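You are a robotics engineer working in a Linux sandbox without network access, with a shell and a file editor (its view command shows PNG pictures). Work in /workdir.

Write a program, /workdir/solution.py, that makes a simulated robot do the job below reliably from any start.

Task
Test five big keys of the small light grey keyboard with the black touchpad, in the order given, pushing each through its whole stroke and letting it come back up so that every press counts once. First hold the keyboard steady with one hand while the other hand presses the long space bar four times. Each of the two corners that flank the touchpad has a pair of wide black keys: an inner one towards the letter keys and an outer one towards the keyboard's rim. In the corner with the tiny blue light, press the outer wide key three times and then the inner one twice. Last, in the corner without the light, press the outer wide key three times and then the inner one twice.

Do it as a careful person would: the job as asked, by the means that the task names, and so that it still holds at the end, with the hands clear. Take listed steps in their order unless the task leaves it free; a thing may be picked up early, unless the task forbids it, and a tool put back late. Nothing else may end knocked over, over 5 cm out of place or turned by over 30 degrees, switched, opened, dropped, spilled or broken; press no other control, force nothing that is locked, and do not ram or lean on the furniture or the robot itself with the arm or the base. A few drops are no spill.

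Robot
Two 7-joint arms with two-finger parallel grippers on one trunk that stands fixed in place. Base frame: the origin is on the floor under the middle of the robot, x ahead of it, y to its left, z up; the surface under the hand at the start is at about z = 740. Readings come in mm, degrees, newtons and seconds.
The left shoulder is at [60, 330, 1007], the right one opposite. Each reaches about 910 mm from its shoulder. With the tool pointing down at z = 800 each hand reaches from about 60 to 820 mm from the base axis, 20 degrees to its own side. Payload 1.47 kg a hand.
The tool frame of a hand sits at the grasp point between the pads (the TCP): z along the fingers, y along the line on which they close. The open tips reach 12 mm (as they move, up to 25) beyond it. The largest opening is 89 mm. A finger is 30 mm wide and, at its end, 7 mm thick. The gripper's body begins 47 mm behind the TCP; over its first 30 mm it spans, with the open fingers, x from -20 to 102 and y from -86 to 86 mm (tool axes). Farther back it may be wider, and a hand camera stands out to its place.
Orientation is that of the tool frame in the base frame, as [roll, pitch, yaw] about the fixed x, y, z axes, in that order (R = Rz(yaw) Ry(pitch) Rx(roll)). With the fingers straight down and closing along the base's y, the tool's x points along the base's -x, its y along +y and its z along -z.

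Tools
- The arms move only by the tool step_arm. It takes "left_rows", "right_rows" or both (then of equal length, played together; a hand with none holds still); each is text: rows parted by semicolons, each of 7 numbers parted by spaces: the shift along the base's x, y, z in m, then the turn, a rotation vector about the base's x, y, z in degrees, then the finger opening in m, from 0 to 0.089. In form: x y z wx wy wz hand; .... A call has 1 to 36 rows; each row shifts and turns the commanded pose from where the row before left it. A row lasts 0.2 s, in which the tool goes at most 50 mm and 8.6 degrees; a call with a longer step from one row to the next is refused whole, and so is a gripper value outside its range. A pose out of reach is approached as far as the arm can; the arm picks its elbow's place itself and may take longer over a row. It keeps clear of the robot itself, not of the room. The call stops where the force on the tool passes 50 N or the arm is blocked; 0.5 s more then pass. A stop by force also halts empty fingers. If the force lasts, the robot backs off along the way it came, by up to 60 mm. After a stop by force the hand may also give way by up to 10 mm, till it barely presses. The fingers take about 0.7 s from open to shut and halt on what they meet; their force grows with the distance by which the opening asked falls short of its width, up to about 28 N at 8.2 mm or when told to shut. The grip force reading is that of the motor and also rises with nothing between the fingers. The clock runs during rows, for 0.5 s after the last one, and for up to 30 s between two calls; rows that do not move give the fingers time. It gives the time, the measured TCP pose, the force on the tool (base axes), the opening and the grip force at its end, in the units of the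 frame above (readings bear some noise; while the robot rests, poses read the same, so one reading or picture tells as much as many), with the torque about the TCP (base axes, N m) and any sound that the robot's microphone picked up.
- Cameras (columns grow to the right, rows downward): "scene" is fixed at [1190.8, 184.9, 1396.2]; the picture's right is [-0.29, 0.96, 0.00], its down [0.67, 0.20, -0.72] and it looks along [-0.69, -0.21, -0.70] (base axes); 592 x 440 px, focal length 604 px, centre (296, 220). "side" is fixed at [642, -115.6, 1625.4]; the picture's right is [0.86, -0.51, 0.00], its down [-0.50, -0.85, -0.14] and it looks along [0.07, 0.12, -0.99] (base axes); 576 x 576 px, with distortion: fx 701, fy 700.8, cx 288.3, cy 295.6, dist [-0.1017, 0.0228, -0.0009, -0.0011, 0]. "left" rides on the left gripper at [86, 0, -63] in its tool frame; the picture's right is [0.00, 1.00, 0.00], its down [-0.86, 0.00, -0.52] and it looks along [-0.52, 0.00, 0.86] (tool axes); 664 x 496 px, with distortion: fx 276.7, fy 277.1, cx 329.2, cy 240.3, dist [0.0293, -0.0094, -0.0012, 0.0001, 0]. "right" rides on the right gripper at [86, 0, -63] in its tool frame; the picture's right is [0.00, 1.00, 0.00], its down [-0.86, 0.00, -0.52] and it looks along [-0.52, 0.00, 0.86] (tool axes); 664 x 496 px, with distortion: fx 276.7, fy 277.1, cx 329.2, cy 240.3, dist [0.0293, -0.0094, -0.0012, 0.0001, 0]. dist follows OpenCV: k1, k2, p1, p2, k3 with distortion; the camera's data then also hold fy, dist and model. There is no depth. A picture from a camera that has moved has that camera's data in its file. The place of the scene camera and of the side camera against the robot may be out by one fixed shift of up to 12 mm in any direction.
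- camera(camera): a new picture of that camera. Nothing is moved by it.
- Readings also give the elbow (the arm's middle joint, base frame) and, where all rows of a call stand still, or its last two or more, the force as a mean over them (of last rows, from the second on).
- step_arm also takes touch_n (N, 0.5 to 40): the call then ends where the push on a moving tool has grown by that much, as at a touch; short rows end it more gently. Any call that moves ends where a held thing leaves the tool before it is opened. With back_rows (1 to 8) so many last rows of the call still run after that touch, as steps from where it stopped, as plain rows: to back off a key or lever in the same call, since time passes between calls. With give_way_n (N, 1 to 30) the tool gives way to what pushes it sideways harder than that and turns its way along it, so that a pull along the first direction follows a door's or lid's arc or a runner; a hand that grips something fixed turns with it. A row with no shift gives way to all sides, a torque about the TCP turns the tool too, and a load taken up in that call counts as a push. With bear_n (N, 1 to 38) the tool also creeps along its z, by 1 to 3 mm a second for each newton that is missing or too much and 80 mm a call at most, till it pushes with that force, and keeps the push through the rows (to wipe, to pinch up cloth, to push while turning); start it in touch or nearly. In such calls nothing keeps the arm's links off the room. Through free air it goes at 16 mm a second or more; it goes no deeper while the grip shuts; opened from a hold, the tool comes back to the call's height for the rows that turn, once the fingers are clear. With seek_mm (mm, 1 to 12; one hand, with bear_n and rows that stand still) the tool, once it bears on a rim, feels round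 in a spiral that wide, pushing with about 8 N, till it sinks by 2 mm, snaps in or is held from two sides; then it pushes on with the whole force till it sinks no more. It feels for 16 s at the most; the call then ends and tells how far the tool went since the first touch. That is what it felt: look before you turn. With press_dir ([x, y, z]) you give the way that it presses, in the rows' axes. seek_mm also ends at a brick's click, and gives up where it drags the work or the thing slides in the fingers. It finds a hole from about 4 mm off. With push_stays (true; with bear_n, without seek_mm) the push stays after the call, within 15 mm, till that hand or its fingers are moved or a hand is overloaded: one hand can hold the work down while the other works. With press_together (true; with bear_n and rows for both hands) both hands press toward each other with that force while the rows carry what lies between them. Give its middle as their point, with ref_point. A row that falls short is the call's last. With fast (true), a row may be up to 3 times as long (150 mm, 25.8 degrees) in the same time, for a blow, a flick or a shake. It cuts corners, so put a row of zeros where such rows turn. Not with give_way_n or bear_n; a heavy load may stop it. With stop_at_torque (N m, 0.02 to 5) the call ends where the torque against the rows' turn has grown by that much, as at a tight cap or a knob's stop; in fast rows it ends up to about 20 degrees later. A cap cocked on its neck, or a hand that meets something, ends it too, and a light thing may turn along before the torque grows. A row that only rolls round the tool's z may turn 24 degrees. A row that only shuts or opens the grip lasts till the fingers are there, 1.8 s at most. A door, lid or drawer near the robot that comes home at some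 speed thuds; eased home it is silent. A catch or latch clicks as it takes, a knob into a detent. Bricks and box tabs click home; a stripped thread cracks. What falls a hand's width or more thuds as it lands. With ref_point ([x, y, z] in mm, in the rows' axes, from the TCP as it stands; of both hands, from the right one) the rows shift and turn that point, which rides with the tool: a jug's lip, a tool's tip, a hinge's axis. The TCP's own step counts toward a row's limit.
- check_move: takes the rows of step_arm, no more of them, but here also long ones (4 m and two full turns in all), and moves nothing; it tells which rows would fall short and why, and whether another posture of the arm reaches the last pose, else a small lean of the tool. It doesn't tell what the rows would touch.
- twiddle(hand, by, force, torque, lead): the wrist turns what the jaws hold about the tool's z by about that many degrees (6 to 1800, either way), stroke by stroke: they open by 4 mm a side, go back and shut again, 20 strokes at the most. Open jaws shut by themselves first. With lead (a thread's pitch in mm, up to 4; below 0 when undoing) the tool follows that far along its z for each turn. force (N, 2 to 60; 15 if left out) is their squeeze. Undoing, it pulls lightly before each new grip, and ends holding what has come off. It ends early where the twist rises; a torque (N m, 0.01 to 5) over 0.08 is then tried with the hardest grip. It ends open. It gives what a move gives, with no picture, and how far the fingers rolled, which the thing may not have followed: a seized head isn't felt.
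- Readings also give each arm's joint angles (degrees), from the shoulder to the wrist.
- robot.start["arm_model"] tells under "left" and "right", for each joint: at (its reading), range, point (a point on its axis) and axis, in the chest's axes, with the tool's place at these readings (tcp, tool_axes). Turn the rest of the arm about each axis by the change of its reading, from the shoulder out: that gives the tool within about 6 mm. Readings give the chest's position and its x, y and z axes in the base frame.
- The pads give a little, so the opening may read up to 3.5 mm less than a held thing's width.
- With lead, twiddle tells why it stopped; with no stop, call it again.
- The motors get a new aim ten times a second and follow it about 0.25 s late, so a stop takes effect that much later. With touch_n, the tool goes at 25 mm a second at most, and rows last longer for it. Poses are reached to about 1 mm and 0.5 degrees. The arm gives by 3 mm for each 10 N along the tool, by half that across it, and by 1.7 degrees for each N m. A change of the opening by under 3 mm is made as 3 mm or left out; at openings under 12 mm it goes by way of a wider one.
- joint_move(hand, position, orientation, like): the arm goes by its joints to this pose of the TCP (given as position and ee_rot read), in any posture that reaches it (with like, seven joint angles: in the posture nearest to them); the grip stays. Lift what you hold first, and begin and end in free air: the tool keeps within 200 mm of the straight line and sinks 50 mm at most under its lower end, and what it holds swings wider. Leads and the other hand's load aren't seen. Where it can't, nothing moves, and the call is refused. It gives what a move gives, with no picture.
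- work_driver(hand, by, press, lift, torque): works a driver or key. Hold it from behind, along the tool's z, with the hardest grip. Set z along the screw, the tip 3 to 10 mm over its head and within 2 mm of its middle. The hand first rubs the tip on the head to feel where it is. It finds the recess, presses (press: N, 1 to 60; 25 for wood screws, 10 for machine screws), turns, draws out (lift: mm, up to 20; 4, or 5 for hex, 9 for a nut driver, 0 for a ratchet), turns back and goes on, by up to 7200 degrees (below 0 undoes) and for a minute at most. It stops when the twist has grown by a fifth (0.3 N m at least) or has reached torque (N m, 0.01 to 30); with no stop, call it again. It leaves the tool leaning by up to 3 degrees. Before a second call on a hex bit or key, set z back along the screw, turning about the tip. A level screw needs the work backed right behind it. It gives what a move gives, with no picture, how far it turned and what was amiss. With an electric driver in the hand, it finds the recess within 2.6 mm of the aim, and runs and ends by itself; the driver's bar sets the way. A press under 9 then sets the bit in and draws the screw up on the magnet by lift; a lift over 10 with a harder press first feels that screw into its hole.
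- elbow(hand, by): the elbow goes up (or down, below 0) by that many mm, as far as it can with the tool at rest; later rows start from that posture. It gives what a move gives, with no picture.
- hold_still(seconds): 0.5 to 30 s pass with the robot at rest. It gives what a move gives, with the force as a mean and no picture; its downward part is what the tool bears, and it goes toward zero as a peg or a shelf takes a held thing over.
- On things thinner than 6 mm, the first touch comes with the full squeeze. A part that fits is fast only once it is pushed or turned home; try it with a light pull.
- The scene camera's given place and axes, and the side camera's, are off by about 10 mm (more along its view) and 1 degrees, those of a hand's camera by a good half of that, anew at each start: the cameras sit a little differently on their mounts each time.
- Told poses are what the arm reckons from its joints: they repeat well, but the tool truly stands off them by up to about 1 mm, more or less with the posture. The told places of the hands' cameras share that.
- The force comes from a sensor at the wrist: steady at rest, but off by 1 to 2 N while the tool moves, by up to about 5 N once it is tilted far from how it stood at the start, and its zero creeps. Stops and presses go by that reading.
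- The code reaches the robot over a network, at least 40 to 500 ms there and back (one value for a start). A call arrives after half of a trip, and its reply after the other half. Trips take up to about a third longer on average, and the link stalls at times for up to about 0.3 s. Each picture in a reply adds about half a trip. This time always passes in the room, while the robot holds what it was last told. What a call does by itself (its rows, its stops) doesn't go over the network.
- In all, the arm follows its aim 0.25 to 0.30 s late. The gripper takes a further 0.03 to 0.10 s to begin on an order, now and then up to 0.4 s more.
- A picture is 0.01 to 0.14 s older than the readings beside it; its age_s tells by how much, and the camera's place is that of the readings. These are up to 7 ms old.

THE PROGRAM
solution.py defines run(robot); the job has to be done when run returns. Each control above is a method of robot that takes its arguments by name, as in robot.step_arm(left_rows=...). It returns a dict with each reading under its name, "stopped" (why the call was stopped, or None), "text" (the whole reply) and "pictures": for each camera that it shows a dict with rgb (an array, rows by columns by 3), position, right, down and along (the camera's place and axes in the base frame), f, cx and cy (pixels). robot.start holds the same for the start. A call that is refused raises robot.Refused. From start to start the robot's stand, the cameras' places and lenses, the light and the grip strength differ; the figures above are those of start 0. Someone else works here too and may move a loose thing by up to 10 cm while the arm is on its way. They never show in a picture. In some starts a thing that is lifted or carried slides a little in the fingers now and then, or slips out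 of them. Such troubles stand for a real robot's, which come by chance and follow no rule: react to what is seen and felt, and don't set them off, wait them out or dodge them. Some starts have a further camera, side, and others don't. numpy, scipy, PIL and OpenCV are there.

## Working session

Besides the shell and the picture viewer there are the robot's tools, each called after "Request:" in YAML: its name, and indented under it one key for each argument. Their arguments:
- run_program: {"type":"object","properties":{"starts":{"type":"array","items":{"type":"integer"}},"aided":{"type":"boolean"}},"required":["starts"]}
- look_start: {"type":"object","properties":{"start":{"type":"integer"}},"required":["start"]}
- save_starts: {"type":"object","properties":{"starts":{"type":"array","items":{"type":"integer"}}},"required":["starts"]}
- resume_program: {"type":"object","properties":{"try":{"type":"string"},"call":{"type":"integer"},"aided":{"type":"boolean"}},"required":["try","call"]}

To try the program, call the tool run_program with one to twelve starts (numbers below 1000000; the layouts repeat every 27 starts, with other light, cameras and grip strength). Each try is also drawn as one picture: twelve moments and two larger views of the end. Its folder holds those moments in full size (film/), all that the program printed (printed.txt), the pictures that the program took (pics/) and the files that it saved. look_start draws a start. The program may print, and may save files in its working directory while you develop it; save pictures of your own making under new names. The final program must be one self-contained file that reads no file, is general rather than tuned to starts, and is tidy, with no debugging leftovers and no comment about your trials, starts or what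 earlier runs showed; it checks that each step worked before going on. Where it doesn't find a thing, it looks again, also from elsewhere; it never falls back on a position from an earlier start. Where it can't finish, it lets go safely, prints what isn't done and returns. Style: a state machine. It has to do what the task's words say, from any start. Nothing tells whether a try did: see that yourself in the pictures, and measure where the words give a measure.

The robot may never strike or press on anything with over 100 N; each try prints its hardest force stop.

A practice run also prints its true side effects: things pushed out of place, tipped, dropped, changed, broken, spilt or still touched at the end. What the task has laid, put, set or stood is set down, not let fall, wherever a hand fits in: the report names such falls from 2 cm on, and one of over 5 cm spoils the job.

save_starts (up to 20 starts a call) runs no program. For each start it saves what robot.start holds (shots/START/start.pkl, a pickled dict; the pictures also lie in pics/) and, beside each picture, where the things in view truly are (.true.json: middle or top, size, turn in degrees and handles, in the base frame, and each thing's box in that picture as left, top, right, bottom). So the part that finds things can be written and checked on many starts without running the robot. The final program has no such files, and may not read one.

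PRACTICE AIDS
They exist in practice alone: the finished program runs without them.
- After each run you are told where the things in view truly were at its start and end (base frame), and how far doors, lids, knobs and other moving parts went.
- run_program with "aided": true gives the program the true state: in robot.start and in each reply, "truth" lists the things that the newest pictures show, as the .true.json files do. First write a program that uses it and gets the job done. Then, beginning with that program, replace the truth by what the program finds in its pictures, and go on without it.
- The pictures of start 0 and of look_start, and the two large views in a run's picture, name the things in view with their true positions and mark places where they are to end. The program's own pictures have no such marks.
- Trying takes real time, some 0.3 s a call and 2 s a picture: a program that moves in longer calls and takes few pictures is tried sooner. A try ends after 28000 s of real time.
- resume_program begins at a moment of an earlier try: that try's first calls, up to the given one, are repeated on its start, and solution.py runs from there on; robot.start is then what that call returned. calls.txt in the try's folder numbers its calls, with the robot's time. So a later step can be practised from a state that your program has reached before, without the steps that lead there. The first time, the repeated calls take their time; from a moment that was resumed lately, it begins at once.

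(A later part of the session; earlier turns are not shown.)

Request:
run_program:
  starts: [200,201,202,203,204,205]

```text
start 200: the program ran to its end; ended at 166 s after 132 calls; force stops 0; side effects: none; picture: runs/024_start200/film.png
truly, at the start (base frame, mm): mini keyboard middle [754.0, 3.0, 746.0], turned -124.0 degrees; space key middle [722.0, 24.0, 754.0], slid to -0.0 (shut 0.0, open 1.0); play key middle [809.0, 26.0, 754.0], slid to -0.0 (shut 0.0, open 1.0); stop key middle [795.0, 32.0, 754.0], slid to -0.0 (shut 0.0, open 1.0); copy key middle [753.0, -57.0, 754.0], slid to -0.0 (shut 0.0, open 1.0); mute key middle [742.0, -46.0, 754.0], slid to -0.0 (shut 0.0, open 1.0); memory stick middle [565.0, -332.0, 775.0], turned -90.0 degrees; usb hub middle [565.0, -360.0, 749.0], turned -90.0 degrees; reversing camera lead middle [683.0, -77.0, 744.0]; up arrow key middle [696.0, -32.0, 754.0], slid to -0.0 (shut 0.0, open 1.0); slash key middle [704.0, -38.0, 754.0], slid to -0.0 (shut 0.0, open 1.0); enter key middle [695.0, -16.0, 754.0], slid to -0.0 (shut 0.0, open 1.0); close bracket key middle [712.0, -43.0, 754.0], slid to -0.0 (shut 0.0, open 1.0); forward arrow key middle [702.0, -23.0, 754.0], slid to -0.0 (shut 0.0, open 1.0); equals key middle [720.0, -48.0, 754.0], slid to -0.0 (shut 0.0, open 1.0); quote key middle [710.0, -28.0, 754.0], slid to -0.0 (shut 0.0, open 1.0)
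truly, at the end (base frame, mm): mini keyboard middle [754.0, 3.0, 746.0], turned -124.0 degrees; space key middle [723.0, 24.0, 754.0], slid to -0.0 (shut 0.0, open 1.0); play key middle [809.0, 26.0, 754.0], slid to -0.0 (shut 0.0, open 1.0); stop key middle [795.0, 32.0, 754.0], slid to -0.0 (shut 0.0, open 1.0); copy key middle [753.0, -57.0, 754.0], slid to -0.0 (shut 0.0, open 1.0); mute key middle [742.0, -46.0, 754.0], slid to -0.0 (shut 0.0, open 1.0); memory stick middle [565.0, -332.0, 775.0], turned -90.0 degrees; touch screen middle [741.0, -283.0, 765.0], turned -94.0 degrees; usb hub middle [565.0, -360.0, 749.0], turned -90.0 degrees; reversing camera lead middle [683.0, -77.0, 744.0]; coiled black cable middle [808.0, 153.0, 747.0]; equals key middle [720.0, -48.0, 754.0], slid to -0.0 (shut 0.0, open 1.0); close bracket key middle [712.0, -43.0, 754.0], slid to -0.0 (shut 0.0, open 1.0); ctrl key middle [754.0, 71.0, 754.0], slid to -0.0 (shut 0.0, open 1.0); slash key middle [704.0, -38.0, 754.0], slid to -0.0 (shut 0.0, open 1.0); up arrow key middle [696.0, -32.0, 754.0], slid to -0.0 (shut 0.0, open 1.0)
truly, parts that move: space key slides from 0 (shut) to 1 (open) mm: -0 at the start, -0 to 1 on the way, -0 at the end; play key slides from 0 (shut) to 1 (open) mm: -0 at the start, -0 to 1 on the way, -0 at the end; stop key slides from 0 (shut) to 1 (open) mm: -0 at the start, -0 to 1 on the way, -0 at the end; copy key slides from 0 (shut) to 1 (open) mm: -0 at the start, -0 to 1 on the way, -0 at the end; mute key slides from 0 (shut) to 1 (open) mm: -0 at the start, -0 to 1 on the way, -0 at the end; up arrow key slides from 0 (shut) to 1 (open) mm: -0 at the start, -0 to -0 on the way, -0 at the end; slash key slides from 0 (shut) to 1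 (open) mm: -0 at the start, -0 to -0 on the way, -0 at the end; enter key slides from 0 (shut) to 1 (open) mm: -0 at the start, -0 to -0 on the way, -0 at the end
space bar: press 1 of 4, 8.8 N at the bottom
space bar: press 2 of 4, 8.0 N at the bottom
space bar: press 3 of 4, 7.9 N at the bottom
space bar: press 4 of 4, 6.7 N at the bottom
outer key of the lit corner: press 1 of 3, 8.9 N at the bottom
outer key of the lit corner: press 2 of 3, 7.8 N at the bottom
outer key of the lit corner: press 3 of 3, 8.4 N at the bottom
inner key of the lit corner: press 1 of 2, 8.3 N at the bottom
inner key of the lit corner: press 2 of 2, 7.1 N at the bottom
outer key of the unlit corner: press 1 of 3, 7.7 N at the bottom
outer key of the unlit corner: press 2 of 3, 8.2 N at the bottom
outer key of the unlit corner: press 3 of 3, 9.0 N at the bottom
inner key of the unlit corner: press 1 of 2, 7.9 N at the bottom
inner key of the unlit corner: press 2 of 2, 8.6 N at the bottom
All five keys are tested.

start 201: the program ran to its end; ended at 181 s after 131 calls; force stops 0; side effects: none; picture: runs/024_start201/film.png
truly, at the start (base frame, mm): mini keyboard middle [704.0, -47.0, 746.0], turned -124.0 degrees; space key middle [672.0, -26.0, 754.0], slid to -0.0 (shut 0.0, open 1.0); play key middle [759.0, -24.0, 754.0], slid to -0.0 (shut 0.0, open 1.0); stop key middle [745.0, -18.0, 754.0], slid to -0.0 (shut 0.0, open 1.0); copy key middle [703.0, -107.0, 754.0], slid to -0.0 (shut 0.0, open 1.0); mute key middle [692.0, -96.0, 754.0], slid to -0.0 (shut 0.0, open 1.0); memory stick middle [515.0, -382.0, 775.0], turned -90.0 degrees; usb hub middle [515.0, -410.0, 749.0], turned -90.0 degrees; reversing camera lead middle [633.0, -127.0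, 744.0]; touch screen middle [691.0, -333.0, 765.0], turned -94.0 degrees; up arrow key middle [646.0, -82.0, 754.0], slid to -0.0 (shut 0.0, open 1.0); slash key middle [654.0, -88.0, 754.0], slid to -0.0 (shut 0.0, open 1.0); close bracket key middle [662.0, -93.0, 754.0], slid to -0.0 (shut 0.0, open 1.0); equals key middle [670.0, -98.0, 754.0], slid to -0.0 (shut 0.0, open 1.0); forward arrow key middle [652.0, -73.0, 754.0], slid to -0.0 (shut 0.0, open 1.0); enter key middle [645.0, -66.0, 754.0], slid to -0.0 (shut 0.0, open 1.0)
truly, at the end (base frame, mm): mini keyboard middle [705.0, -47.0, 746.0], turned -124.0 degrees; space key middle [673.0, -25.0, 754.0], slid to -0.0 (shut 0.0, open 1.0); play key middle [760.0, -24.0, 754.0], slid to -0.0 (shut 0.0, open 1.0); stop key middle [746.0, -18.0, 754.0], slid to -0.0 (shut 0.0, open 1.0); copy key middle [704.0, -106.0, 754.0], slid to -0.0 (shut 0.0, open 1.0); mute key middle [693.0, -96.0, 754.0], slid to -0.0 (shut 0.0, open 1.0); touch screen middle [691.0, -333.0, 765.0], turned -94.0 degrees; memory stick middle [515.0, -382.0, 775.0], turned -90.0 degrees; reversing camera lead middle [633.0, -127.0, 744.0]; equals key middle [671.0, -98.0, 754.0], slid to -0.0 (shut 0.0, open 1.0); close bracket key middle [663.0, -93.0, 754.0], slid to -0.0 (shut 0.0, open 1.0); slash key middle [655.0, -87.0, 754.0], slid to -0.0 (shut 0.0, open 1.0); up arrow key middle [647.0, -82.0, 754.0], slid to -0.0 (shut 0.0, open 1.0); minus key middle [677.0, -89.0, 754.0], slid to -0.0 (shut 0.0, open 1.0); open bracket key middle [669.0, -83.0, 754.0], slid to -0.0 (shut 0.0, open 1.0); quote key middle [661.0, -78.0, 754.0], slid to -0.0 (shut 0.0, open 1.0)
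truly, parts that move: space key slides from 0 (shut) to 1 (open) mm: -0 at the start, -0 to 1 on the way, -0 at the end; play key slides from 0 (shut) to 1 (open) mm: -0 at the start, -0 to 1 on the way, -0 at the end; stop key slides from 0 (shut) to 1 (open) mm: -0 at the start, -0 to 1 on the way, -0 at the end; copy key slides from 0 (shut) to 1 (open) mm: -0 at the start, -0 to 1 on the way, -0 at the end; mute key slides from 0 (shut) to 1 (open) mm: -0 at the start, -0 to 1 on the way, -0 at the end; up arrow key slides from 0 (shut) to 1 (open) mm: -0 at the start, -0 to -0 on the way, -0 at the end; slash key slides from 0 (shut) to 1 (open) mm: -0 at the start, -0 to -0 on the way, -0 at the end; close bracket key slides from 0 (shut) to 1 (open) mm: -0 at the start, -0 to -0 on the way, -0 at the end
space bar: press 1 of 4, 9.8 N at the bottom
space bar: press 2 of 4, 8.8 N at the bottom
space bar: press 3 of 4, 8.6 N at the bottom
space bar: press 4 of 4, 8.8 N at the bottom
outer key of the lit corner: press 1 of 3, 6.6 N at the bottom
outer key of the lit corner: press 2 of 3, 8.4 N at the bottom
outer key of the lit corner: press 3 of 3, 7.4 N at the bottom
inner key of the lit corner: press 1 of 2, 8.6 N at the bottom
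inner key of the lit corner: press 2 of 2, 6.7 N at the bottom
outer key of the unlit corner: press 1 of 3, 8.8 N at the bottom
outer key of the unlit corner: press 2 of 3, 8.1 N at the bottom
outer key of the unlit corner: press 3 of 3, 9.0 N at the bottom
inner key of the unlit corner: press 1 of 2, 10.1 N at the bottom
inner key of the unlit corner: press 2 of 2, 9.0 N at the bottom
All five keys are tested.

start 202: the program ran to its end; ended at 159 s after 132 calls; force stops 0; side effects: none; picture: runs/024_start202/film.png
truly, at the start (base frame, mm): mini keyboard middle [754.0, 3.0, 746.0], turned -124.0 degrees; space key middle [722.0, 24.0, 754.0], slid to -0.0 (shut 0.0, open 1.0); play key middle [809.0, 26.0, 754.0], slid to -0.0 (shut 0.0, open 1.0); stop key middle [795.0, 32.0, 754.0], slid to -0.0 (shut 0.0, open 1.0); copy key middle [753.0, -57.0, 754.0], slid to -0.0 (shut 0.0, open 1.0); mute key middle [742.0, -46.0, 754.0], slid to -0.0 (shut 0.0, open 1.0); memory stick middle [565.0, -332.0, 775.0], turned -90.0 degrees; usb hub middle [565.0, -360.0, 749.0], turned -90.0 degrees; reversing camera lead middle [683.0, -77.0, 744.0]; up arrow key middle [696.0, -32.0, 754.0], slid to -0.0 (shut 0.0, open 1.0); slash key middle [704.0, -38.0, 754.0], slid to -0.0 (shut 0.0, open 1.0); enter key middle [695.0, -16.0, 754.0], slid to -0.0 (shut 0.0, open 1.0); fn key middle [738.0, 48.0, 754.0], slid to -0.0 (shut 0.0, open 1.0); forward arrow key middle [702.0, -23.0, 754.0], slid to -0.0 (shut 0.0, open 1.0); alt key middle [746.0, 59.0, 754.0], slid to -0.0 (shut 0.0, open 1.0); close bracket key middle [712.0, -43.0, 754.0], slid to -0.0 (shut 0.0, open 1.0)
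truly, at the end (base frame, mm): mini keyboard middle [754.0, 3.0, 746.0], turned -124.0 degrees; space key middle [723.0, 25.0, 754.0], slid to -0.0 (shut 0.0, open 1.0); play key middle [809.0, 26.0, 754.0], slid to -0.0 (shut 0.0, open 1.0); stop key middle [795.0, 32.0, 754.0], slid to -0.0 (shut 0.0, open 1.0); copy key middle [753.0, -57.0, 754.0], slid to -0.0 (shut 0.0, open 1.0); mute key middle [743.0, -46.0, 754.0], slid to -0.0 (shut 0.0, open 1.0); memory stick middle [565.0, -332.0, 775.0], turned -90.0 degrees; touch screen middle [741.0, -283.0, 765.0], turned -94.0 degrees; usb hub middle [565.0, -360.0, 749.0], turned -90.0 degrees; reversing camera lead middle [683.0, -77.0, 744.0]; coiled black cable middle [808.0, 153.0, 747.0]; ctrl key middle [754.0, 71.0, 754.0], slid to -0.0 (shut 0.0, open 1.0); equals key middle [720.0, -48.0, 754.0], slid to -0.0 (shut 0.0, open 1.0); close bracket key middle [712.0, -43.0, 754.0], slid to -0.0 (shut 0.0, open 1.0); slash key middle [704.0, -37.0, 754.0], slid to -0.0 (shut 0.0, open 1.0); alt key middle [746.0, 59.0, 754.0], slid to -0.0 (shut 0.0, open 1.0)
truly, parts that move: space key slides from 0 (shut) to 1 (open) mm: -0 at the start, -0 to 1 on the way, -0 at the end; play key slides from 0 (shut) to 1 (open) mm: -0 at the start, -0 to 1 on the way, -0 at the end; stop key slides from 0 (shut) to 1 (open) mm: -0 at the start, -0 to 1 on the way, -0 at the end; copy key slides from 0 (shut) to 1 (open) mm: -0 at the start, -0 to 1 on the way, -0 at the end; mute key slides from 0 (shut) to 1 (open) mm: -0 at the start, -0 to 1 on the way, -0 at the end; up arrow key slides from 0 (shut) to 1 (open) mm: -0 at the start, -0 to -0 on the way, -0 at the end; slash key slides from 0 (shut) to 1 (open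) mm: -0 at the start, -0 to -0 on the way, -0 at the end; enter key slides from 0 (shut) to 1 (open) mm: -0 at the start, -0 to -0 on the way, -0 at the end
space bar: press 1 of 4, 8.1 N at the bottom
space bar: press 2 of 4, 7.9 N at the bottom
space bar: press 3 of 4, 8.7 N at the bottom
space bar: press 4 of 4, 7.1 N at the bottom
outer key of the lit corner: press 1 of 3, 9.2 N at the bottom
outer key of the lit corner: press 2 of 3, 8.5 N at the bottom
outer key of the lit corner: press 3 of 3, 8.0 N at the bottom
inner key of the lit corner: press 1 of 2, 7.8 N at the bottom
inner key of the lit corner: press 2 of 2, 8.1 N at the bottom
outer key of the unlit corner: press 1 of 3, 7.6 N at the bottom
outer key of the unlit corner: press 2 of 3, 7.2 N at the bottom
outer key of the unlit corner: press 3 of 3, 8.1 N at the bottom
inner key of the unlit corner: press 1 of 2, 9.5 N at the bottom
inner key of the unlit corner: press 2 of 2, 8.6 N at the bottom
All five keys are tested.

start 203: the program ran to its end; ended at 162 s after 131 calls; force stops 0; side effects: none; picture: runs/024_start203/film.png
truly, at the start (base frame, mm): mini keyboard middle [704.0, -47.0, 746.0], turned -124.0 degrees; space key middle [672.0, -26.0, 754.0], slid to -0.0 (shut 0.0, open 1.0); play key middle [759.0, -24.0, 754.0], slid to -0.0 (shut 0.0, open 1.0); stop key middle [745.0, -18.0, 754.0], slid to -0.0 (shut 0.0, open 1.0); copy key middle [703.0, -107.0, 754.0], slid to -0.0 (shut 0.0, open 1.0); mute key middle [692.0, -96.0, 754.0], slid to -0.0 (shut 0.0, open 1.0); memory stick middle [515.0, -382.0, 775.0], turned -90.0 degrees; usb hub middle [515.0, -410.0, 749.0], turned -90.0 degrees; touch screen middle [691.0, -333.0, 765.0], turned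 -94.0 degrees; reversing camera lead middle [633.0, -127.0, 744.0]; close bracket key middle [662.0, -93.0, 754.0], slid to -0.0 (shut 0.0, open 1.0); equals key middle [670.0, -98.0, 754.0], slid to -0.0 (shut 0.0, open 1.0); slash key middle [654.0, -88.0, 754.0], slid to -0.0 (shut 0.0, open 1.0); up arrow key middle [646.0, -82.0, 754.0], slid to -0.0 (shut 0.0, open 1.0); hub cable middle [666.0, -514.0, 747.0]; screen cable middle [712.0, -484.0, 747.0]
truly, at the end (base frame, mm): mini keyboard middle [705.0, -47.0, 746.0], turned -124.0 degrees; space key middle [673.0, -25.0, 754.0], slid to -0.0 (shut 0.0, open 1.0); play key middle [760.0, -23.0, 754.0], slid to -0.0 (shut 0.0, open 1.0); stop key middle [746.0, -18.0, 754.0], slid to -0.0 (shut 0.0, open 1.0); copy key middle [704.0, -106.0, 754.0], slid to -0.0 (shut 0.0, open 1.0); mute key middle [693.0, -95.0, 754.0], slid to -0.0 (shut 0.0, open 1.0); touch screen middle [691.0, -333.0, 765.0], turned -94.0 degrees; memory stick middle [515.0, -382.0, 775.0], turned -90.0 degrees; reversing camera lead middle [633.0, -127.0, 744.0]; equals key middle [671.0, -98.0, 754.0], slid to -0.0 (shut 0.0, open 1.0); close bracket key middle [663.0, -93.0, 754.0], slid to -0.0 (shut 0.0, open 1.0); slash key middle [655.0, -87.0, 754.0], slid to -0.0 (shut 0.0, open 1.0); up arrow key middle [647.0, -82.0, 754.0], slid to -0.0 (shut 0.0, open 1.0); minus key middle [677.0, -89.0, 754.0], slid to -0.0 (shut 0.0, open 1.0); open bracket key middle [669.0, -83.0, 754.0], slid to -0.0 (shut 0.0, open 1.0); quote key middle [661.0, -78.0, 754.0], slid to -0.0 (shut 0.0, open 1.0)
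truly, parts that move: space key slides from 0 (shut) to 1 (open) mm: -0 at the start, -0 to 1 on the way, -0 at the end; play key slides from 0 (shut) to 1 (open) mm: -0 at the start, -0 to 1 on the way, -0 at the end; stop key slides from 0 (shut) to 1 (open) mm: -0 at the start, -0 to 1 on the way, -0 at the end; copy key slides from 0 (shut) to 1 (open) mm: -0 at the start, -0 to 1 on the way, -0 at the end; mute key slides from 0 (shut) to 1 (open) mm: -0 at the start, -0 to 1 on the way, -0 at the end; close bracket key slides from 0 (shut) to 1 (open) mm: -0 at the start, -0 to -0 on the way, -0 at the end; equals key slides from 0 (shut) to 1 (open) mm: -0 at the start, -0 to -0 on the way, -0 at the end; slash key slides from 0 (shut) to 1 (open) mm: -0 at the start, -0 to -0 on the way, -0 at the end
space bar: press 1 of 4, 8.8 N at the bottom
space bar: press 2 of 4, 10.0 N at the bottom
space bar: press 3 of 4, 9.0 N at the bottom
space bar: press 4 of 4, 8.5 N at the bottom
outer key of the lit corner: press 1 of 3, 9.4 N at the bottom
outer key of the lit corner: press 2 of 3, 7.6 N at the bottom
outer key of the lit corner: press 3 of 3, 8.2 N at the bottom
inner key of the lit corner: press 1 of 2, 9.4 N at the bottom
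inner key of the lit corner: press 2 of 2, 8.0 N at the bottom
outer key of the unlit corner: press 1 of 3, 8.1 N at the bottom
outer key of the unlit corner: press 2 of 3, 9.2 N at the bottom
outer key of the unlit corner: press 3 of 3, 7.6 N at the bottom
inner key of the unlit corner: press 1 of 2, 8.5 N at the bottom
inner key of the unlit corner: press 2 of 2, 8.5 N at the bottom
All five keys are tested.

start 204: the program ran to its end; ended at 198 s after 130 calls; force stops 0; side effects: none; picture: runs/024_start204/film.png
truly, at the start (base frame, mm): mini keyboard middle [754.0, 3.0, 746.0], turned -124.0 degrees; space key middle [722.0, 24.0, 754.0], slid to -0.0 (shut 0.0, open 1.0); play key middle [809.0, 26.0, 754.0], slid to -0.0 (shut 0.0, open 1.0); stop key middle [795.0, 32.0, 754.0], slid to -0.0 (shut 0.0, open 1.0); copy key middle [753.0, -57.0, 754.0], slid to -0.0 (shut 0.0, open 1.0); mute key middle [742.0, -46.0, 754.0], slid to -0.0 (shut 0.0, open 1.0); memory stick middle [565.0, -332.0, 775.0], turned -90.0 degrees; usb hub middle [565.0, -360.0, 749.0], turned -90.0 degrees; touch screen middle [741.0, -283.0, 765.0], turned -94.0 degrees; reversing camera lead middle [683.0, -77.0, 744.0]; up arrow key middle [696.0, -32.0, 754.0], slid to -0.0 (shut 0.0, open 1.0); slash key middle [704.0, -38.0, 754.0], slid to -0.0 (shut 0.0, open 1.0); close bracket key middle [712.0, -43.0, 754.0], slid to -0.0 (shut 0.0, open 1.0); equals key middle [720.0, -48.0, 754.0], slid to -0.0 (shut 0.0, open 1.0); enter key middle [695.0, -16.0, 754.0], slid to -0.0 (shut 0.0, open 1.0); forward arrow key middle [702.0, -23.0, 754.0], slid to -0.0 (shut 0.0, open 1.0)
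truly, at the end (base frame, mm): mini keyboard middle [755.0, 3.0, 746.0], turned -124.0 degrees; space key middle [723.0, 25.0, 754.0], slid to -0.0 (shut 0.0, open 1.0); play key middle [810.0, 26.0, 754.0], slid to -0.0 (shut 0.0, open 1.0); stop key middle [796.0, 32.0, 754.0], slid to -0.0 (shut 0.0, open 1.0); copy key middle [754.0, -56.0, 754.0], slid to -0.0 (shut 0.0, open 1.0); mute key middle [743.0, -46.0, 754.0], slid to -0.0 (shut 0.0, open 1.0); memory stick middle [565.0, -332.0, 775.0], turned -90.0 degrees; touch screen middle [741.0, -283.0, 765.0], turned -94.0 degrees; usb hub middle [565.0, -360.0, 749.0], turned -90.0 degrees; reversing camera lead middle [683.0, -77.0, 744.0]; coiled black cable middle [808.0, 153.0, 747.0]; equals key middle [721.0, -48.0, 754.0], slid to -0.0 (shut 0.0, open 1.0); close bracket key middle [713.0, -43.0, 754.0], slid to -0.0 (shut 0.0, open 1.0); ctrl key middle [754.0, 71.0, 754.0], slid to -0.0 (shut 0.0, open 1.0); slash key middle [705.0, -37.0, 754.0], slid to -0.0 (shut 0.0, open 1.0); up arrow key middle [697.0, -32.0, 754.0], slid to -0.0 (shut 0.0, open 1.0)
truly, parts that move: space key slides from 0 (shut) to 1 (open) mm: -0 at the start, -0 to 1 on the way, -0 at the end; play key slides from 0 (shut) to 1 (open) mm: -0 at the start, -0 to 1 on the way, -0 at the end; stop key slides from 0 (shut) to 1 (open) mm: -0 at the start, -0 to 1 on the way, -0 at the end; copy key slides from 0 (shut) to 1 (open) mm: -0 at the start, -0 to 1 on the way, -0 at the end; mute key slides from 0 (shut) to 1 (open) mm: -0 at the start, -0 to 1 on the way, -0 at the end; up arrow key slides from 0 (shut) to 1 (open) mm: -0 at the start, -0 to -0 on the way, -0 at the end; slash key slides from 0 (shut) to 1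 (open) mm: -0 at the start, -0 to -0 on the way, -0 at the end; close bracket key slides from 0 (shut) to 1 (open) mm: -0 at the start, -0 to -0 on the way, -0 at the end
space bar: press 1 of 4, 9.3 N at the bottom
space bar: press 2 of 4, 7.9 N at the bottom
space bar: press 3 of 4, 8.0 N at the bottom
space bar: press 4 of 4, 8.7 N at the bottom
outer key of the lit corner: press 1 of 3, 8.4 N at the bottom
outer key of the lit corner: press 2 of 3, 7.9 N at the bottom
outer key of the lit corner: press 3 of 3, 8.0 N at the bottom
inner key of the lit corner: press 1 of 2, 8.3 N at the bottom
inner key of the lit corner: press 2 of 2, 7.9 N at the bottom
outer key of the unlit corner: press 1 of 3, 9.1 N at the bottom
outer key of the unlit corner: press 2 of 3, 8.4 N at the bottom
outer key of the unlit corner: press 3 of 3, 8.2 N at the bottom
inner key of the unlit corner: press 1 of 2, 9.5 N at the bottom
inner key of the unlit corner: press 2 of 2, 8.7 N at the bottom
All five keys are tested.

start 205: the program ran to its end; ended at 207 s after 126 calls; force stops 0; side effects: none; picture: runs/024_start205/film.png
truly, at the start (base frame, mm): mini keyboard middle [704.0, -47.0, 746.0], turned -124.0 degrees; space key middle [672.0, -26.0, 754.0], slid to -0.0 (shut 0.0, open 1.0); play key middle [759.0, -24.0, 754.0], slid to -0.0 (shut 0.0, open 1.0); stop key middle [745.0, -18.0, 754.0], slid to -0.0 (shut 0.0, open 1.0); copy key middle [703.0, -107.0, 754.0], slid to -0.0 (shut 0.0, open 1.0); mute key middle [692.0, -96.0, 754.0], slid to -0.0 (shut 0.0, open 1.0); memory stick middle [515.0, -382.0, 775.0], turned -90.0 degrees; touch screen middle [691.0, -333.0, 765.0], turned -94.0 degrees; usb hub middle [515.0, -410.0,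 749.0], turned -90.0 degrees; reversing camera lead middle [633.0, -127.0, 744.0]; fn key middle [688.0, -2.0, 754.0], slid to -0.0 (shut 0.0, open 1.0); alt key middle [696.0, 9.0, 754.0], slid to -0.0 (shut 0.0, open 1.0); del key middle [657.0, -49.0, 754.0], slid to -0.0 (shut 0.0, open 1.0); ctrl key middle [704.0, 21.0, 754.0], slid to -0.0 (shut 0.0, open 1.0); enter key middle [645.0, -66.0, 754.0], slid to -0.0 (shut 0.0, open 1.0); equals key middle [670.0, -98.0, 754.0], slid to -0.0 (shut 0.0, open 1.0)
truly, at the end (base frame, mm): mini keyboard middle [705.0, -47.0, 746.0], turned -124.0 degrees; space key middle [673.0, -25.0, 754.0], slid to -0.0 (shut 0.0, open 1.0); play key middle [760.0, -24.0, 754.0], slid to -0.0 (shut 0.0, open 1.0); stop key middle [745.0, -18.0, 754.0], slid to -0.0 (shut 0.0, open 1.0); copy key middle [704.0, -106.0, 754.0], slid to -0.0 (shut 0.0, open 1.0); mute key middle [693.0, -95.0, 754.0], slid to -0.0 (shut 0.0, open 1.0); touch screen middle [691.0, -333.0, 765.0], turned -94.0 degrees; memory stick middle [515.0, -382.0, 775.0], turned -90.0 degrees; reversing camera lead middle [633.0, -127.0, 744.0]; equals key middle [671.0, -98.0, 754.0], slid to -0.0 (shut 0.0, open 1.0); close bracket key middle [663.0, -93.0, 754.0], slid to -0.0 (shut 0.0, open 1.0); slash key middle [655.0, -87.0, 754.0], slid to -0.0 (shut 0.0, open 1.0); up arrow key middle [647.0, -82.0, 754.0], slid to -0.0 (shut 0.0, open 1.0); minus key middle [677.0, -89.0, 754.0], slid to -0.0 (shut 0.0, open 1.0); open bracket key middle [669.0, -83.0, 754.0], slid to -0.0 (shut 0.0, open 1.0); quote key middle [661.0, -78.0, 754.0], slid to -0.0 (shut 0.0, open 1.0)
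truly, parts that move: space key slides from 0 (shut) to 1 (open) mm: -0 at the start, -0 to 1 on the way, -0 at the end; play key slides from 0 (shut) to 1 (open) mm: -0 at the start, -0 to 1 on the way, -0 at the end; stop key slides from 0 (shut) to 1 (open) mm: -0 at the start, -0 to 1 on the way, -0 at the end; copy key slides from 0 (shut) to 1 (open) mm: -0 at the start, -0 to 1 on the way, -0 at the end; mute key slides from 0 (shut) to 1 (open) mm: -0 at the start, -0 to 1 on the way, -0 at the end; fn key slides from 0 (shut) to 1 (open) mm: -0 at the start, -0 to -0 on the way, -0 at the end; alt key slides from 0 (shut) to 1 (open) mm: -0 at the start, -0 to -0 on the way, -0 at the end; del key slides from 0 (shut) to 1 (open) mm: -0 at the start, -0 to -0 on the way, -0 at the end
space bar: press 1 of 4, 8.5 N at the bottom
space bar: press 2 of 4, 8.8 N at the bottom
space bar: press 3 of 4, 8.6 N at the bottom
space bar: press 4 of 4, 8.1 N at the bottom
outer key of the lit corner: press 1 of 3, 9.1 N at the bottom
outer key of the lit corner: press 2 of 3, 7.8 N at the bottom
outer key of the lit corner: press 3 of 3, 9.6 N at the bottom
inner key of the lit corner: press 1 of 2, 8.9 N at the bottom
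inner key of the lit corner: press 2 of 2, 8.8 N at the bottom
outer key of the unlit corner: press 1 of 3, 8.7 N at the bottom
outer key of the unlit corner: press 2 of 3, 9.4 N at the bottom
outer key of the unlit corner: press 3 of 3, 7.5 N at the bottom
inner key of the unlit corner: press 1 of 2, 11.0 N at the bottom
inner key of the unlit corner: press 2 of 2, 8.8 N at the bottom
All five keys are tested.
```

```bash
cd /workdir; cmp solution.py sol_v6.py && echo same; wc solution.py; ls runs | tail -20
```

```text
same
  634  3600 30098 solution.py
020_start0
020_start101
020_start13
020_start3
021_start0
021_start101
021_start13
022_start101
022_start102
022_start14
022_start6
023_start0
023_start103
023_start104
024_start200
024_start201
024_start202
024_start203
024_start204
024_start205
```

```bash
cd /workdir; sed -n 1,420p solution.py
```

```text
"""Tests five keys of a mini keyboard with two arms.

The fixed cameras find the keyboard roughly. Each hand then views it from several
sides, which calibrates its camera, and looks again before every key. Keys are pressed
with the edge of the shut, forward-leaning fingers, and every press is checked by its
click and by the force at the end of the stroke.

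Lengths are in mm, angles in degrees, forces in N. A keyboard pose is (x, y, z, yaw) of
the middle of its underside. On the keyboard, u runs along the rows of keys and v from
the space bar towards the touchpad.
"""
from dataclasses import dataclass

import cv2
import numpy as np
from scipy.optimize import least_squares
from scipy.spatial.transform import Rotation

# ---------------------------------------------------------------- the keyboard

TABLE_Z = 740.0
CASE_TOP = 13.0
KEY_MID = 14.2     # height of the keys' outlines, as a camera sees them
KEY_BOTTOM = 13.5  # height of a fingertip that has pushed a key right down
KEY_TRAVEL = 1.0

# Keys as (u, v, width, depth); corners are told apart by the sign of u.
SPACE_BAR = (0.0, -38.3, 39.0, 7.0)
OUTER_KEY = {side: (50.0 * side, 32.7, 18.0, 13.0) for side in (-1, 1)}
INNER_KEY = {side: (47.0 * side, 17.6, 18.0, 10.5) for side in (-1, 1)}
KEYS = np.array(
    [(-61.6 + 11.2 * i, 0.3 - 9.6 * j, 8.6, 7.0) for i in range(12) for j in range(4)]
    + [(u, -38.3, w, 7.0) for u, w in ((-56, 11), (-42, 11), (-28, 11), (28, 12), (48.7, 25))]
    + [(31.0 * side, v, 6.0, 8.0) for side in (-1, 1) for v in (14.5, 26.0, 37.5)]
    + [SPACE_BAR, *OUTER_KEY.values(), *INNER_KEY.values()])
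TOUCHPAD = (0.0, 25.5, 45.0, 34.0)
OUTLINE = np.array([(-70, -45), (70, -45), (72, 10), (60, 44), (-60, 44), (-72, 10)], float)
BARE_PATCH = {side: (64.0 * side, 14.0) for side in (-1, 1)}  # beside the inner keys; one has the light

# ---------------------------------------------------------------- the hands

FINGERTIP = np.array([-14.7, 0.0, 24.0])   # lower edge of the shut fingers' end, tool frame
NOSE = np.array([14.7, 0.0, 23.0])         # its upper edge, which the hand camera sees
TIP_HALF_WIDTH = 6.3
WORK_TILT = 50.0                           # of the fingers, forward from straight down
READY_JOINTS = [10, 3, 0, 147, 0, -24, 0]  # elbow up, camera on top, wrist not wound
STROKE_SLANT = 0.32                        # towards the shoulder: offsets the arm's outward give
ARM_GIVE = 1.5e-3                          # mm per N and per mm of reach
STANDOFF = 3.2                             # above a key's bottom; a short run-up keeps the tap light
PRESS_FORCE, BOTTOM_FORCE, FREE_FORCE = 8.5, 6.0, 2.5
HOLD_FORCE = 9.0

# Where the fingertip is for a picture of a point: (behind it, above it, swing of the heading, tilt).
SURVEY_VIEWS = [(110, 110, 0, WORK_TILT), (70, 60, 0, 30), (60, 60, -35, 45),
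                (60, 60, 35, 45), (60, 60, 0, 60), (70, 110, 0, WORK_TILT)]
WHOLE_VIEW = (65, 75, 0, WORK_TILT)
CLOSE_VIEW = (45, 25, 0, WORK_TILT)

WORKSPACE = np.array([700.0, 0.0, TABLE_Z, 0.0])
NO_CORRECTION = np.zeros(6)               # of a camera's mount: shift and turn in its own axes
MOUNT_SPREAD = np.array([5.0, 5.0, 5.0, 0.7, 0.7, 0.7])
MAX_TROUBLES = 6


class Trouble(Exception):
    """A step did not work out."""


def turn(axis, degrees):
    return Rotation.from_euler(axis, degrees, degrees=True).as_matrix()


def wrap(degrees):
    return (degrees + 180.0) % 360.0 - 180.0


def on_keyboard(pose, u, v, height=KEY_MID):
    x, y, z, yaw = pose
    c, s = np.cos(np.radians(yaw)), np.sin(np.radians(yaw))
    u, v = np.asarray(u, float), np.asarray(v, float)
    return np.stack([x + c * u - s * v, y + s * u + c * v, np.full_like(u, z + height)], -1)


# ---------------------------------------------------------------- seeing

def blur(image, sigma):
    return cv2.GaussianBlur(image, (0, 0), sigma)


def contrast(grey, valid):
    """The light-dark pattern of a top view at 1 px/mm, whatever the lighting."""
    detail = (blur(grey, 0.8) - blur(grey * valid, 7) / (blur(valid, 7) + 1e-6)) * valid
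    return detail / np.sqrt(blur(detail ** 2, 7) + 0.01)


def draw_keyboard(half_u, half_v, scale):
    """The expected top view (case 1, keys 0, legends between) and the mask of the case."""
    fine = 4 * scale
    face = np.ones((2 * half_v * fine, 2 * half_u * fine), np.float32)
    mask = np.zeros_like(face)

    def paint(u, v, w, h, shade):
        face[round((half_v + v - h / 2) * fine):round((half_v + v + h / 2) * fine),
             round((half_u + u - w / 2) * fine):round((half_u + u + w / 2) * fine)] = shade

    paint(*TOUCHPAD, 0.0)
    for u, v, w, h in KEYS:
        paint(u, v, w, h, 0.0)
        paint(u, v, 0.4 * w, 3.4, 0.7 if 7 < w < 13 else 0.35)
    cv2.fillPoly(mask, [np.round((OUTLINE + (half_u, half_v)) * fine).astype(np.int32)], 1)
    return [cv2.resize(a, None, fx=0.25, fy=0.25, interpolation=cv2.INTER_AREA) for a in (face, mask)]


def peak_offset(before, peak, after):
    return 0.5 * (after - before) / max(2 * peak - before - after, 1e-6)


class View:
    """One picture with its camera, and the keys that were matched in it."""

    def __init__(self, picture, on_hand):
        self.rgb = np.asarray(picture["rgb"], np.float32)
        self.grey = np.log(self.rgb.mean(axis=2) + 12)
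        self.position = np.array(picture["position"], float)
        self.axes = np.array([picture[name] for name in ("right", "down", "along")], float)
        self.focal = np.array([picture["f"], picture.get("fy", picture["f"])], float)
        self.centre = np.array([picture["cx"], picture["cy"]], float)
        self.dist = picture.get("dist", [0.0] * 5)
        self.clear = np.ones_like(self.grey)
        if on_hand:
            gripper = np.array([(-0.11, 0.15), (-0.2, 0.28), (-0.27, 0.55), (-0.4, 0.72), (-0.9, 0.85), (-0.9, 2)])
            gripper = np.vstack([gripper, gripper[::-1] * (-1, 1)])
            cv2.fillPoly(self.clear, [(gripper * self.focal + self.centre).astype(np.int32)], 0)
        self.keys = self.places = self.pixels = np.zeros((0, 2))
        self.keys_in_view = 0

    def project(self, points, mount):
        seen = (points - self.position) @ self.axes.T
        seen = seen @ Rotation.from_rotvec(mount[3:], degrees=True).as_matrix().T + mount[:3]
        depth = np.maximum(seen[..., 2], 1.0)
        x, y = seen[..., 0] / depth, seen[..., 1] / depth
        k1, k2, p1, p2, k3 = self.dist
        r2 = np.minimum(x * x + y * y, 3.0)
        radial = 1 + r2 * (k1 + r2 * (k2 + r2 * k3))
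        bent = np.stack([x * radial + 2 * p1 * x * y + p2 * (r2 + 2 * x * x),
                         y * radial + 2 * p2 * x * y + p1 * (r2 + 2 * y * y)], -1)
        return bent * self.focal + self.centre

    def top_view(self, images, pose, mount, half_u, half_v, scale, height=KEY_MID):
        """The images as seen from above, around a pose; columns follow u and lines v."""
        u, v = np.meshgrid((np.arange(2 * half_u * scale) + 0.5) / scale - half_u,
                           (np.arange(2 * half_v * scale) + 0.5) / scale - half_v)
        pixels = np.clip(self.project(on_keyboard(pose, u, v, height), mount), -1e4, 1e4)
        return [cv2.remap(image, pixels.astype(np.float32), None, cv2.INTER_LINEAR) for image in images]

    def search(self, around, mount, reach, swing):
        """Score and pose of the best match of the whole keyboard near a pose."""
        half = 90
        grey, clear = self.top_view([self.grey, self.clear], around, mount, reach + half, reach + half, 1)
        pattern = contrast(grey, np.float32(clear > 0.99))
        face = contrast(*draw_keyboard(half, half, 1))
        face /= (face ** 2).sum()
        best_score, best = -np.inf, around
        for angle in np.arange(-swing, swing + 1, 2.5):
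            spin = cv2.getRotationMatrix2D((half - 0.5, half - 0.5), -angle, 1.0)
            scores = cv2.matchTemplate(pattern, cv2.warpAffine(face, spin, face.shape), cv2.TM_CCORR)
            _, score, _, (column, line) = cv2.minMaxLoc(scores)
            if score > best_score:
                x, y, _ = on_keyboard(around, column - reach, line - reach)
                best_score, best = score, np.array([x, y, around[2], wrap(around[3] + angle)])
        return best_score, best

    def match_keys(self, pose, mount):
        """Finds the single keys within 3 mm of where the pose puts them."""
        half_u, half_v, scale, border, slack = 80, 54, 3, 3.0, 9
        grey, clear = self.top_view([self.grey, self.clear], pose, mount, half_u, half_v, scale)
        face = blur(draw_keyboard(half_u, half_v, scale)[0], 1.5)
        keys, places, self.keys_in_view = [], [], 0
        for u, v, w, h in KEYS:
            left, right = (round((half_u + u + s * (w / 2 + border)) * scale) for s in (-1, 1))
            low, high = (round((half_v + v + s * (h / 2 + border)) * scale) for s in (-1, 1))
            if clear[low:high, left:right].min() < 0.99:
                continue
            self.keys_in_view += 1
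            scores = cv2.matchTemplate(grey[low - slack:high + slack, left - slack:right + slack],
                                       face[low:high, left:right], cv2.TM_CCOEFF_NORMED)
            _, score, _, (i, j) = cv2.minMaxLoc(scores)
            if score > 0.55 and 0 < i < 2 * slack and 0 < j < 2 * slack:
                keys.append((u, v))
                places.append((u + (i - slack + peak_offset(*scores[j, i - 1:i + 2])) / scale,
                               v + (j - slack + peak_offset(*scores[j - 1:j + 2, i])) / scale))
        self.keys, self.places = np.reshape(keys, (-1, 2)), np.reshape(places, (-1, 2))
        self.pixels = self.project(on_keyboard(pose, *self.places.T), mount)

    def misses(self, pose, mount):
        """How many pixels the matched keys lie off the pose."""
        return (self.project(on_keyboard(pose, *self.keys.T), mount) - self.pixels).ravel()

    def locate(self, around, mount):
        """The exact pose of the keyboard, which may have been moved a good way."""
        score, pose = self.search(around, mount, reach=130, swing=30)
        for _ in range(2):
            self.match_keys(pose, mount)
            if score < 0.22 or len(self.keys) < 20:
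                raise Trouble("the keyboard does not show where it was expected")
            fit = least_squares(lambda p: self.misses(np.insert(p, 2, around[2]), mount),
                                np.delete(pose, 2), loss="soft_l1")
            pose = np.insert(fit.x, 2, around[2])
        return pose

    def pinpoint(self, pose, mount, spot):
        """A spot (u, v) set right by the keys around it, or None if they have left the pose."""
        self.match_keys(pose, mount)
        if len(self.keys) < max(4, self.keys_in_view / 2):
            return None
        nearest = np.argsort(np.linalg.norm(self.keys - spot, axis=1))[:8]
        offsets = (self.places - self.keys)[nearest]
        offset = np.median(offsets, axis=0)
        return spot + offset if np.median(np.linalg.norm(offsets - offset, axis=1)) < 1.0 else None

    def likeness(self, other, pose, mount):
        """How alike (up to 1) the keyboard's place looks in two views, where both show it."""
        half_u, half_v, slack = 80, 54, 2
        (grey, clear), (other_grey, other_clear) = (
            view.top_view([view.grey, view.clear], pose, mount, half_u, half_v, 1) for view in (self, other))
        valid = np.float32(draw_keyboard(half_u, half_v, 1)[1] * clear * other_clear > 0.99)
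        pattern = contrast(other_grey, valid)[slack:-slack, slack:-slack]
        return cv2.matchTemplate(contrast(grey, valid), pattern, cv2.TM_CCORR_NORMED).max()

    def blueness(self, pose, mount, side):
        """How much bluer than the keyboard as a whole the bare patch of one corner is."""
        colour = np.log(self.rgb[..., 2] + 12) - np.log(self.rgb[..., 0] + 12)
        whole, = self.top_view([colour], pose, mount, 60, 40, 1)
        patch_pose = np.append(on_keyboard(pose, *BARE_PATCH[side], 0.0), pose[3])
        patch, = self.top_view([colour], patch_pose, mount, 6, 7, 2)
        return np.percentile(blur(patch, 1), 97) - np.median(whole)


def fit_mount(views, pose, mount):
    """The keyboard pose and mount correction that explain all views of one hand camera."""
    def errors(p):
        expected = np.append(p[4:] / MOUNT_SPREAD, (p[2] - TABLE_Z) / 5.0)
        return np.concatenate([view.misses(p[:4], p[4:]) for view in views] + [3.0 * expected])

    fit = least_squares(errors, np.append(pose, mount), loss="soft_l1")
    return fit.x[:4], fit.x[4:]


def nose_offset(views, mount, nose, heading):
    """How far ahead and to the left of its reckoned place the fingers' end shows in the last view.

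    The fingers are the patch that stays smooth while the background changes between views.
    """
    half, scale, slack = 16, 4, 24
    edges = np.median([cv2.morphologyEx(view.grey, cv2.MORPH_GRADIENT, np.ones((3, 3))) for view in views], axis=0)
    edges = np.log(edges + 0.05).astype(np.float32)
    top, = views[-1].top_view([edges], np.append(nose, heading), mount, half, half, scale, height=0.0)
    ahead, left = np.meshgrid(*[(np.arange(2 * half * scale - 2 * slack) + 0.5 + slack) / scale - half] * 2)
    outside = np.float32((ahead > 0) | (np.abs(left) > TIP_HALF_WIDTH))
    counted = np.float32((outside > 0) | (np.abs(left) > 1.8))
    _, score, _, (i, j) = cv2.minMaxLoc(cv2.matchTemplate(top, outside, cv2.TM_CCOEFF_NORMED, mask=counted))
    if not score > 0.6:
        raise Trouble("the fingertips do not stand out in the pictures")
    return (i - slack) / scale, (j - slack) / scale


# ---------------------------------------------------------------- moving

def attitude(heading, tilt):
    """Fingers leaning along a heading, closing sideways, with the camera on top."""
    return turn("z", heading) @ turn("y", -tilt) @ np.diag([1.0, -1.0, -1.0])


def row(shift=(0, 0, 0), spin=(0, 0, 0)):
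    """One row of step_arm, with the fingers shut."""
    return " ".join(f"{value:.6f}" for value in (*np.divide(shift, 1000.0), *spin, 0.0))


class Link:
    """The robot and its newest readings."""

    def __init__(self, robot):
        self.robot, self.reading = robot, robot.start

    def ask(self, control, **arguments):
        try:
            return getattr(self.robot, control)(**arguments)
        except self.robot.Refused as refusal:
            raise Trouble(f"{control} was refused: {refusal}") from refusal

    def act(self, control, **arguments):
        self.reading = self.ask(control, **arguments)

    def clicks(self):
        return str(self.reading.get("heard", "")).count("click")

    def view(self, camera):
        return View(self.ask("camera", camera=camera)["pictures"][camera], camera in ("left", "right"))


class Hand:
    def __init__(self, link, name):
        self.link, self.name = link, name
        self.side = 1 if name == "left" else -1
        start = link.reading
        self.shoulder = start["chest position"] + np.array(start["arm_model"][name]["point"][0]) @ start["chest axes"]
        self.tip = FINGERTIP
        self.mount = self.table_z = None  # as its own camera measures them
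        self.height_error = 0.0           # a felt height less the seen one
        self.unloaded = 0.0

    def pose(self):
        reading = self.link.reading
        return np.array(reading[f"{self.name}_position"], float), turn("xyz", reading[f"{self.name}_ee_rot"])

    def fingertip(self):
        position, axes = self.pose()
        return position + axes @ self.tip

    def lift_force(self):
        reading = self.link.reading
        return reading.get(f"{self.name}_mean force", reading[f"{self.name}_ft_force"])[2]

    def tare(self):
        self.unloaded = self.lift_force()

    def push(self):
        return self.lift_force() - self.unloaded

    def reach_to(self, point):
        return np.linalg.norm((point - self.shoulder)[:2])

    def heading_to(self, point):
        x, y, _ = point - self.shoulder
        return np.degrees(np.arctan2(y, x))

    def stroke_direction(self, point):
        """The way to push down on a point without shoving it, per mm of depth."""
        return turn("z", self.heading_to(point)) @ [-STROKE_SLANT, 0.0, -1.0]

    def overtravel(self, point):
        """How far below a key's bottom to aim for the arm's give to make up the pressing force."""
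        return PRESS_FORCE * ARM_GIVE * self.reach_to(point)

    def play(self, rows, **options):
        self.link.act("step_arm", **{f"{self.name}_rows": ";".join(rows)}, **options)

    def way_to(self, point, heading, tilt):
        position, axes = self.pose()
        goal = attitude(heading, tilt)
        return point - goal @ self.tip - position, Rotation.from_matrix(goal @ axes.T).as_rotvec(degrees=True)

    def can_reach(self, point, heading, tilt=WORK_TILT):
        reply = self.link.ask("check_move", **{f"{self.name}_rows": row(*self.way_to(point, heading, tilt))})
        return f"{self.name} hand would fall short" not in reply["text"]

    def move(self, point, heading, tilt=WORK_TILT, step=35.0):
        """Takes the fingertip straight to a point in free air and lets it settle."""
        shift, spin = self.way_to(point, heading, tilt)
        count = int(max(np.linalg.norm(shift) / step, np.linalg.norm(spin) / 8.0)) + 1
        self.play([row(shift / count, spin / count)] * count + [row()] * 2)
        if self.link.reading["stopped"] or np.linalg.norm(self.fingertip() - point) > 4.0:
            raise Trouble(f"the {self.name} hand did not get where it should")

    def rise(self):
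        """Comes away from the keyboard, if the hand is near it."""
        tip = self.fingertip()
        if tip[2] < TABLE_Z + 50:
            self.play([row(-15 * self.stroke_direction(tip))] + [row((0, 0, 15))] * 2)

    def park(self):
        """Withdraws to the hand's own side, into the posture from which it reaches across the table."""
        self.rise()
        point, axes = np.array([620.0, 250.0 * self.side, TABLE_Z + 200]), attitude(-10.0 * self.side, 55.0)
        shift = point - self.fingertip()
        if np.linalg.norm(shift) > 10.0:
            self.play([row(shift / 10)] * 10)
        if np.abs(np.subtract(self.link.reading[f"{self.name}_joint angles"], READY_JOINTS)).max() > 10.0:
            self.link.act("joint_move", hand=self.name, position=(point - axes @ self.tip).tolist(),
                          orientation=Rotation.from_matrix(axes).as_euler("xyz", degrees=True).tolist(),
                          like=READY_JOINTS)
        if np.linalg.norm(self.fingertip() - point) > 10.0:
            raise Trouble(f"the {self.name} hand did not get to its parking place")

    def look_at(self, point, heading, behind, above, swing, tilt):
        self.move(point + turn("z", heading + swing) @ [-behind, 0.0, above], heading + swing, tilt)
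        return self.link.view(self.name)


# ---------------------------------------------------------------- the job

@dataclass
class KeyTest:
    name: str
    presses: int
    keys: dict            # the key, by the side of the corner
    free_way: int         # the way along v in which the key has room beside it
    lit: bool = False
    held: bool = False
    counted: int = 0      # clicks heard so far


class KeyboardTest:
    """A state machine: each state is a method that returns the next one."""

    def __init__(self, robot):
        self.link = Link(robot)
        self.cameras = [name for name in ("side", "scene") if name in robot.start["pictures"]]
        self.hands = [Hand(self.link, name) for name in ("left", "right")]
        self.tests = [
            KeyTest("space bar", 4, dict.fromkeys((-1, 1), SPACE_BAR), -1, held=True),
            KeyTest("outer key of the lit corner", 3, OUTER_KEY, 1, lit=True),
            KeyTest("inner key of the lit corner", 2, INNER_KEY, -1, lit=True),
            KeyTest("outer key of the unlit corner", 3, OUTER_KEY, 1),
            KeyTest("inner key of the unlit corner", 2, INNER_KEY, -1),
        ]
        self.pose = self.lit_side = self.test = self.presser = self.target = None
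        self.troubles = 0

    def run(self):
```

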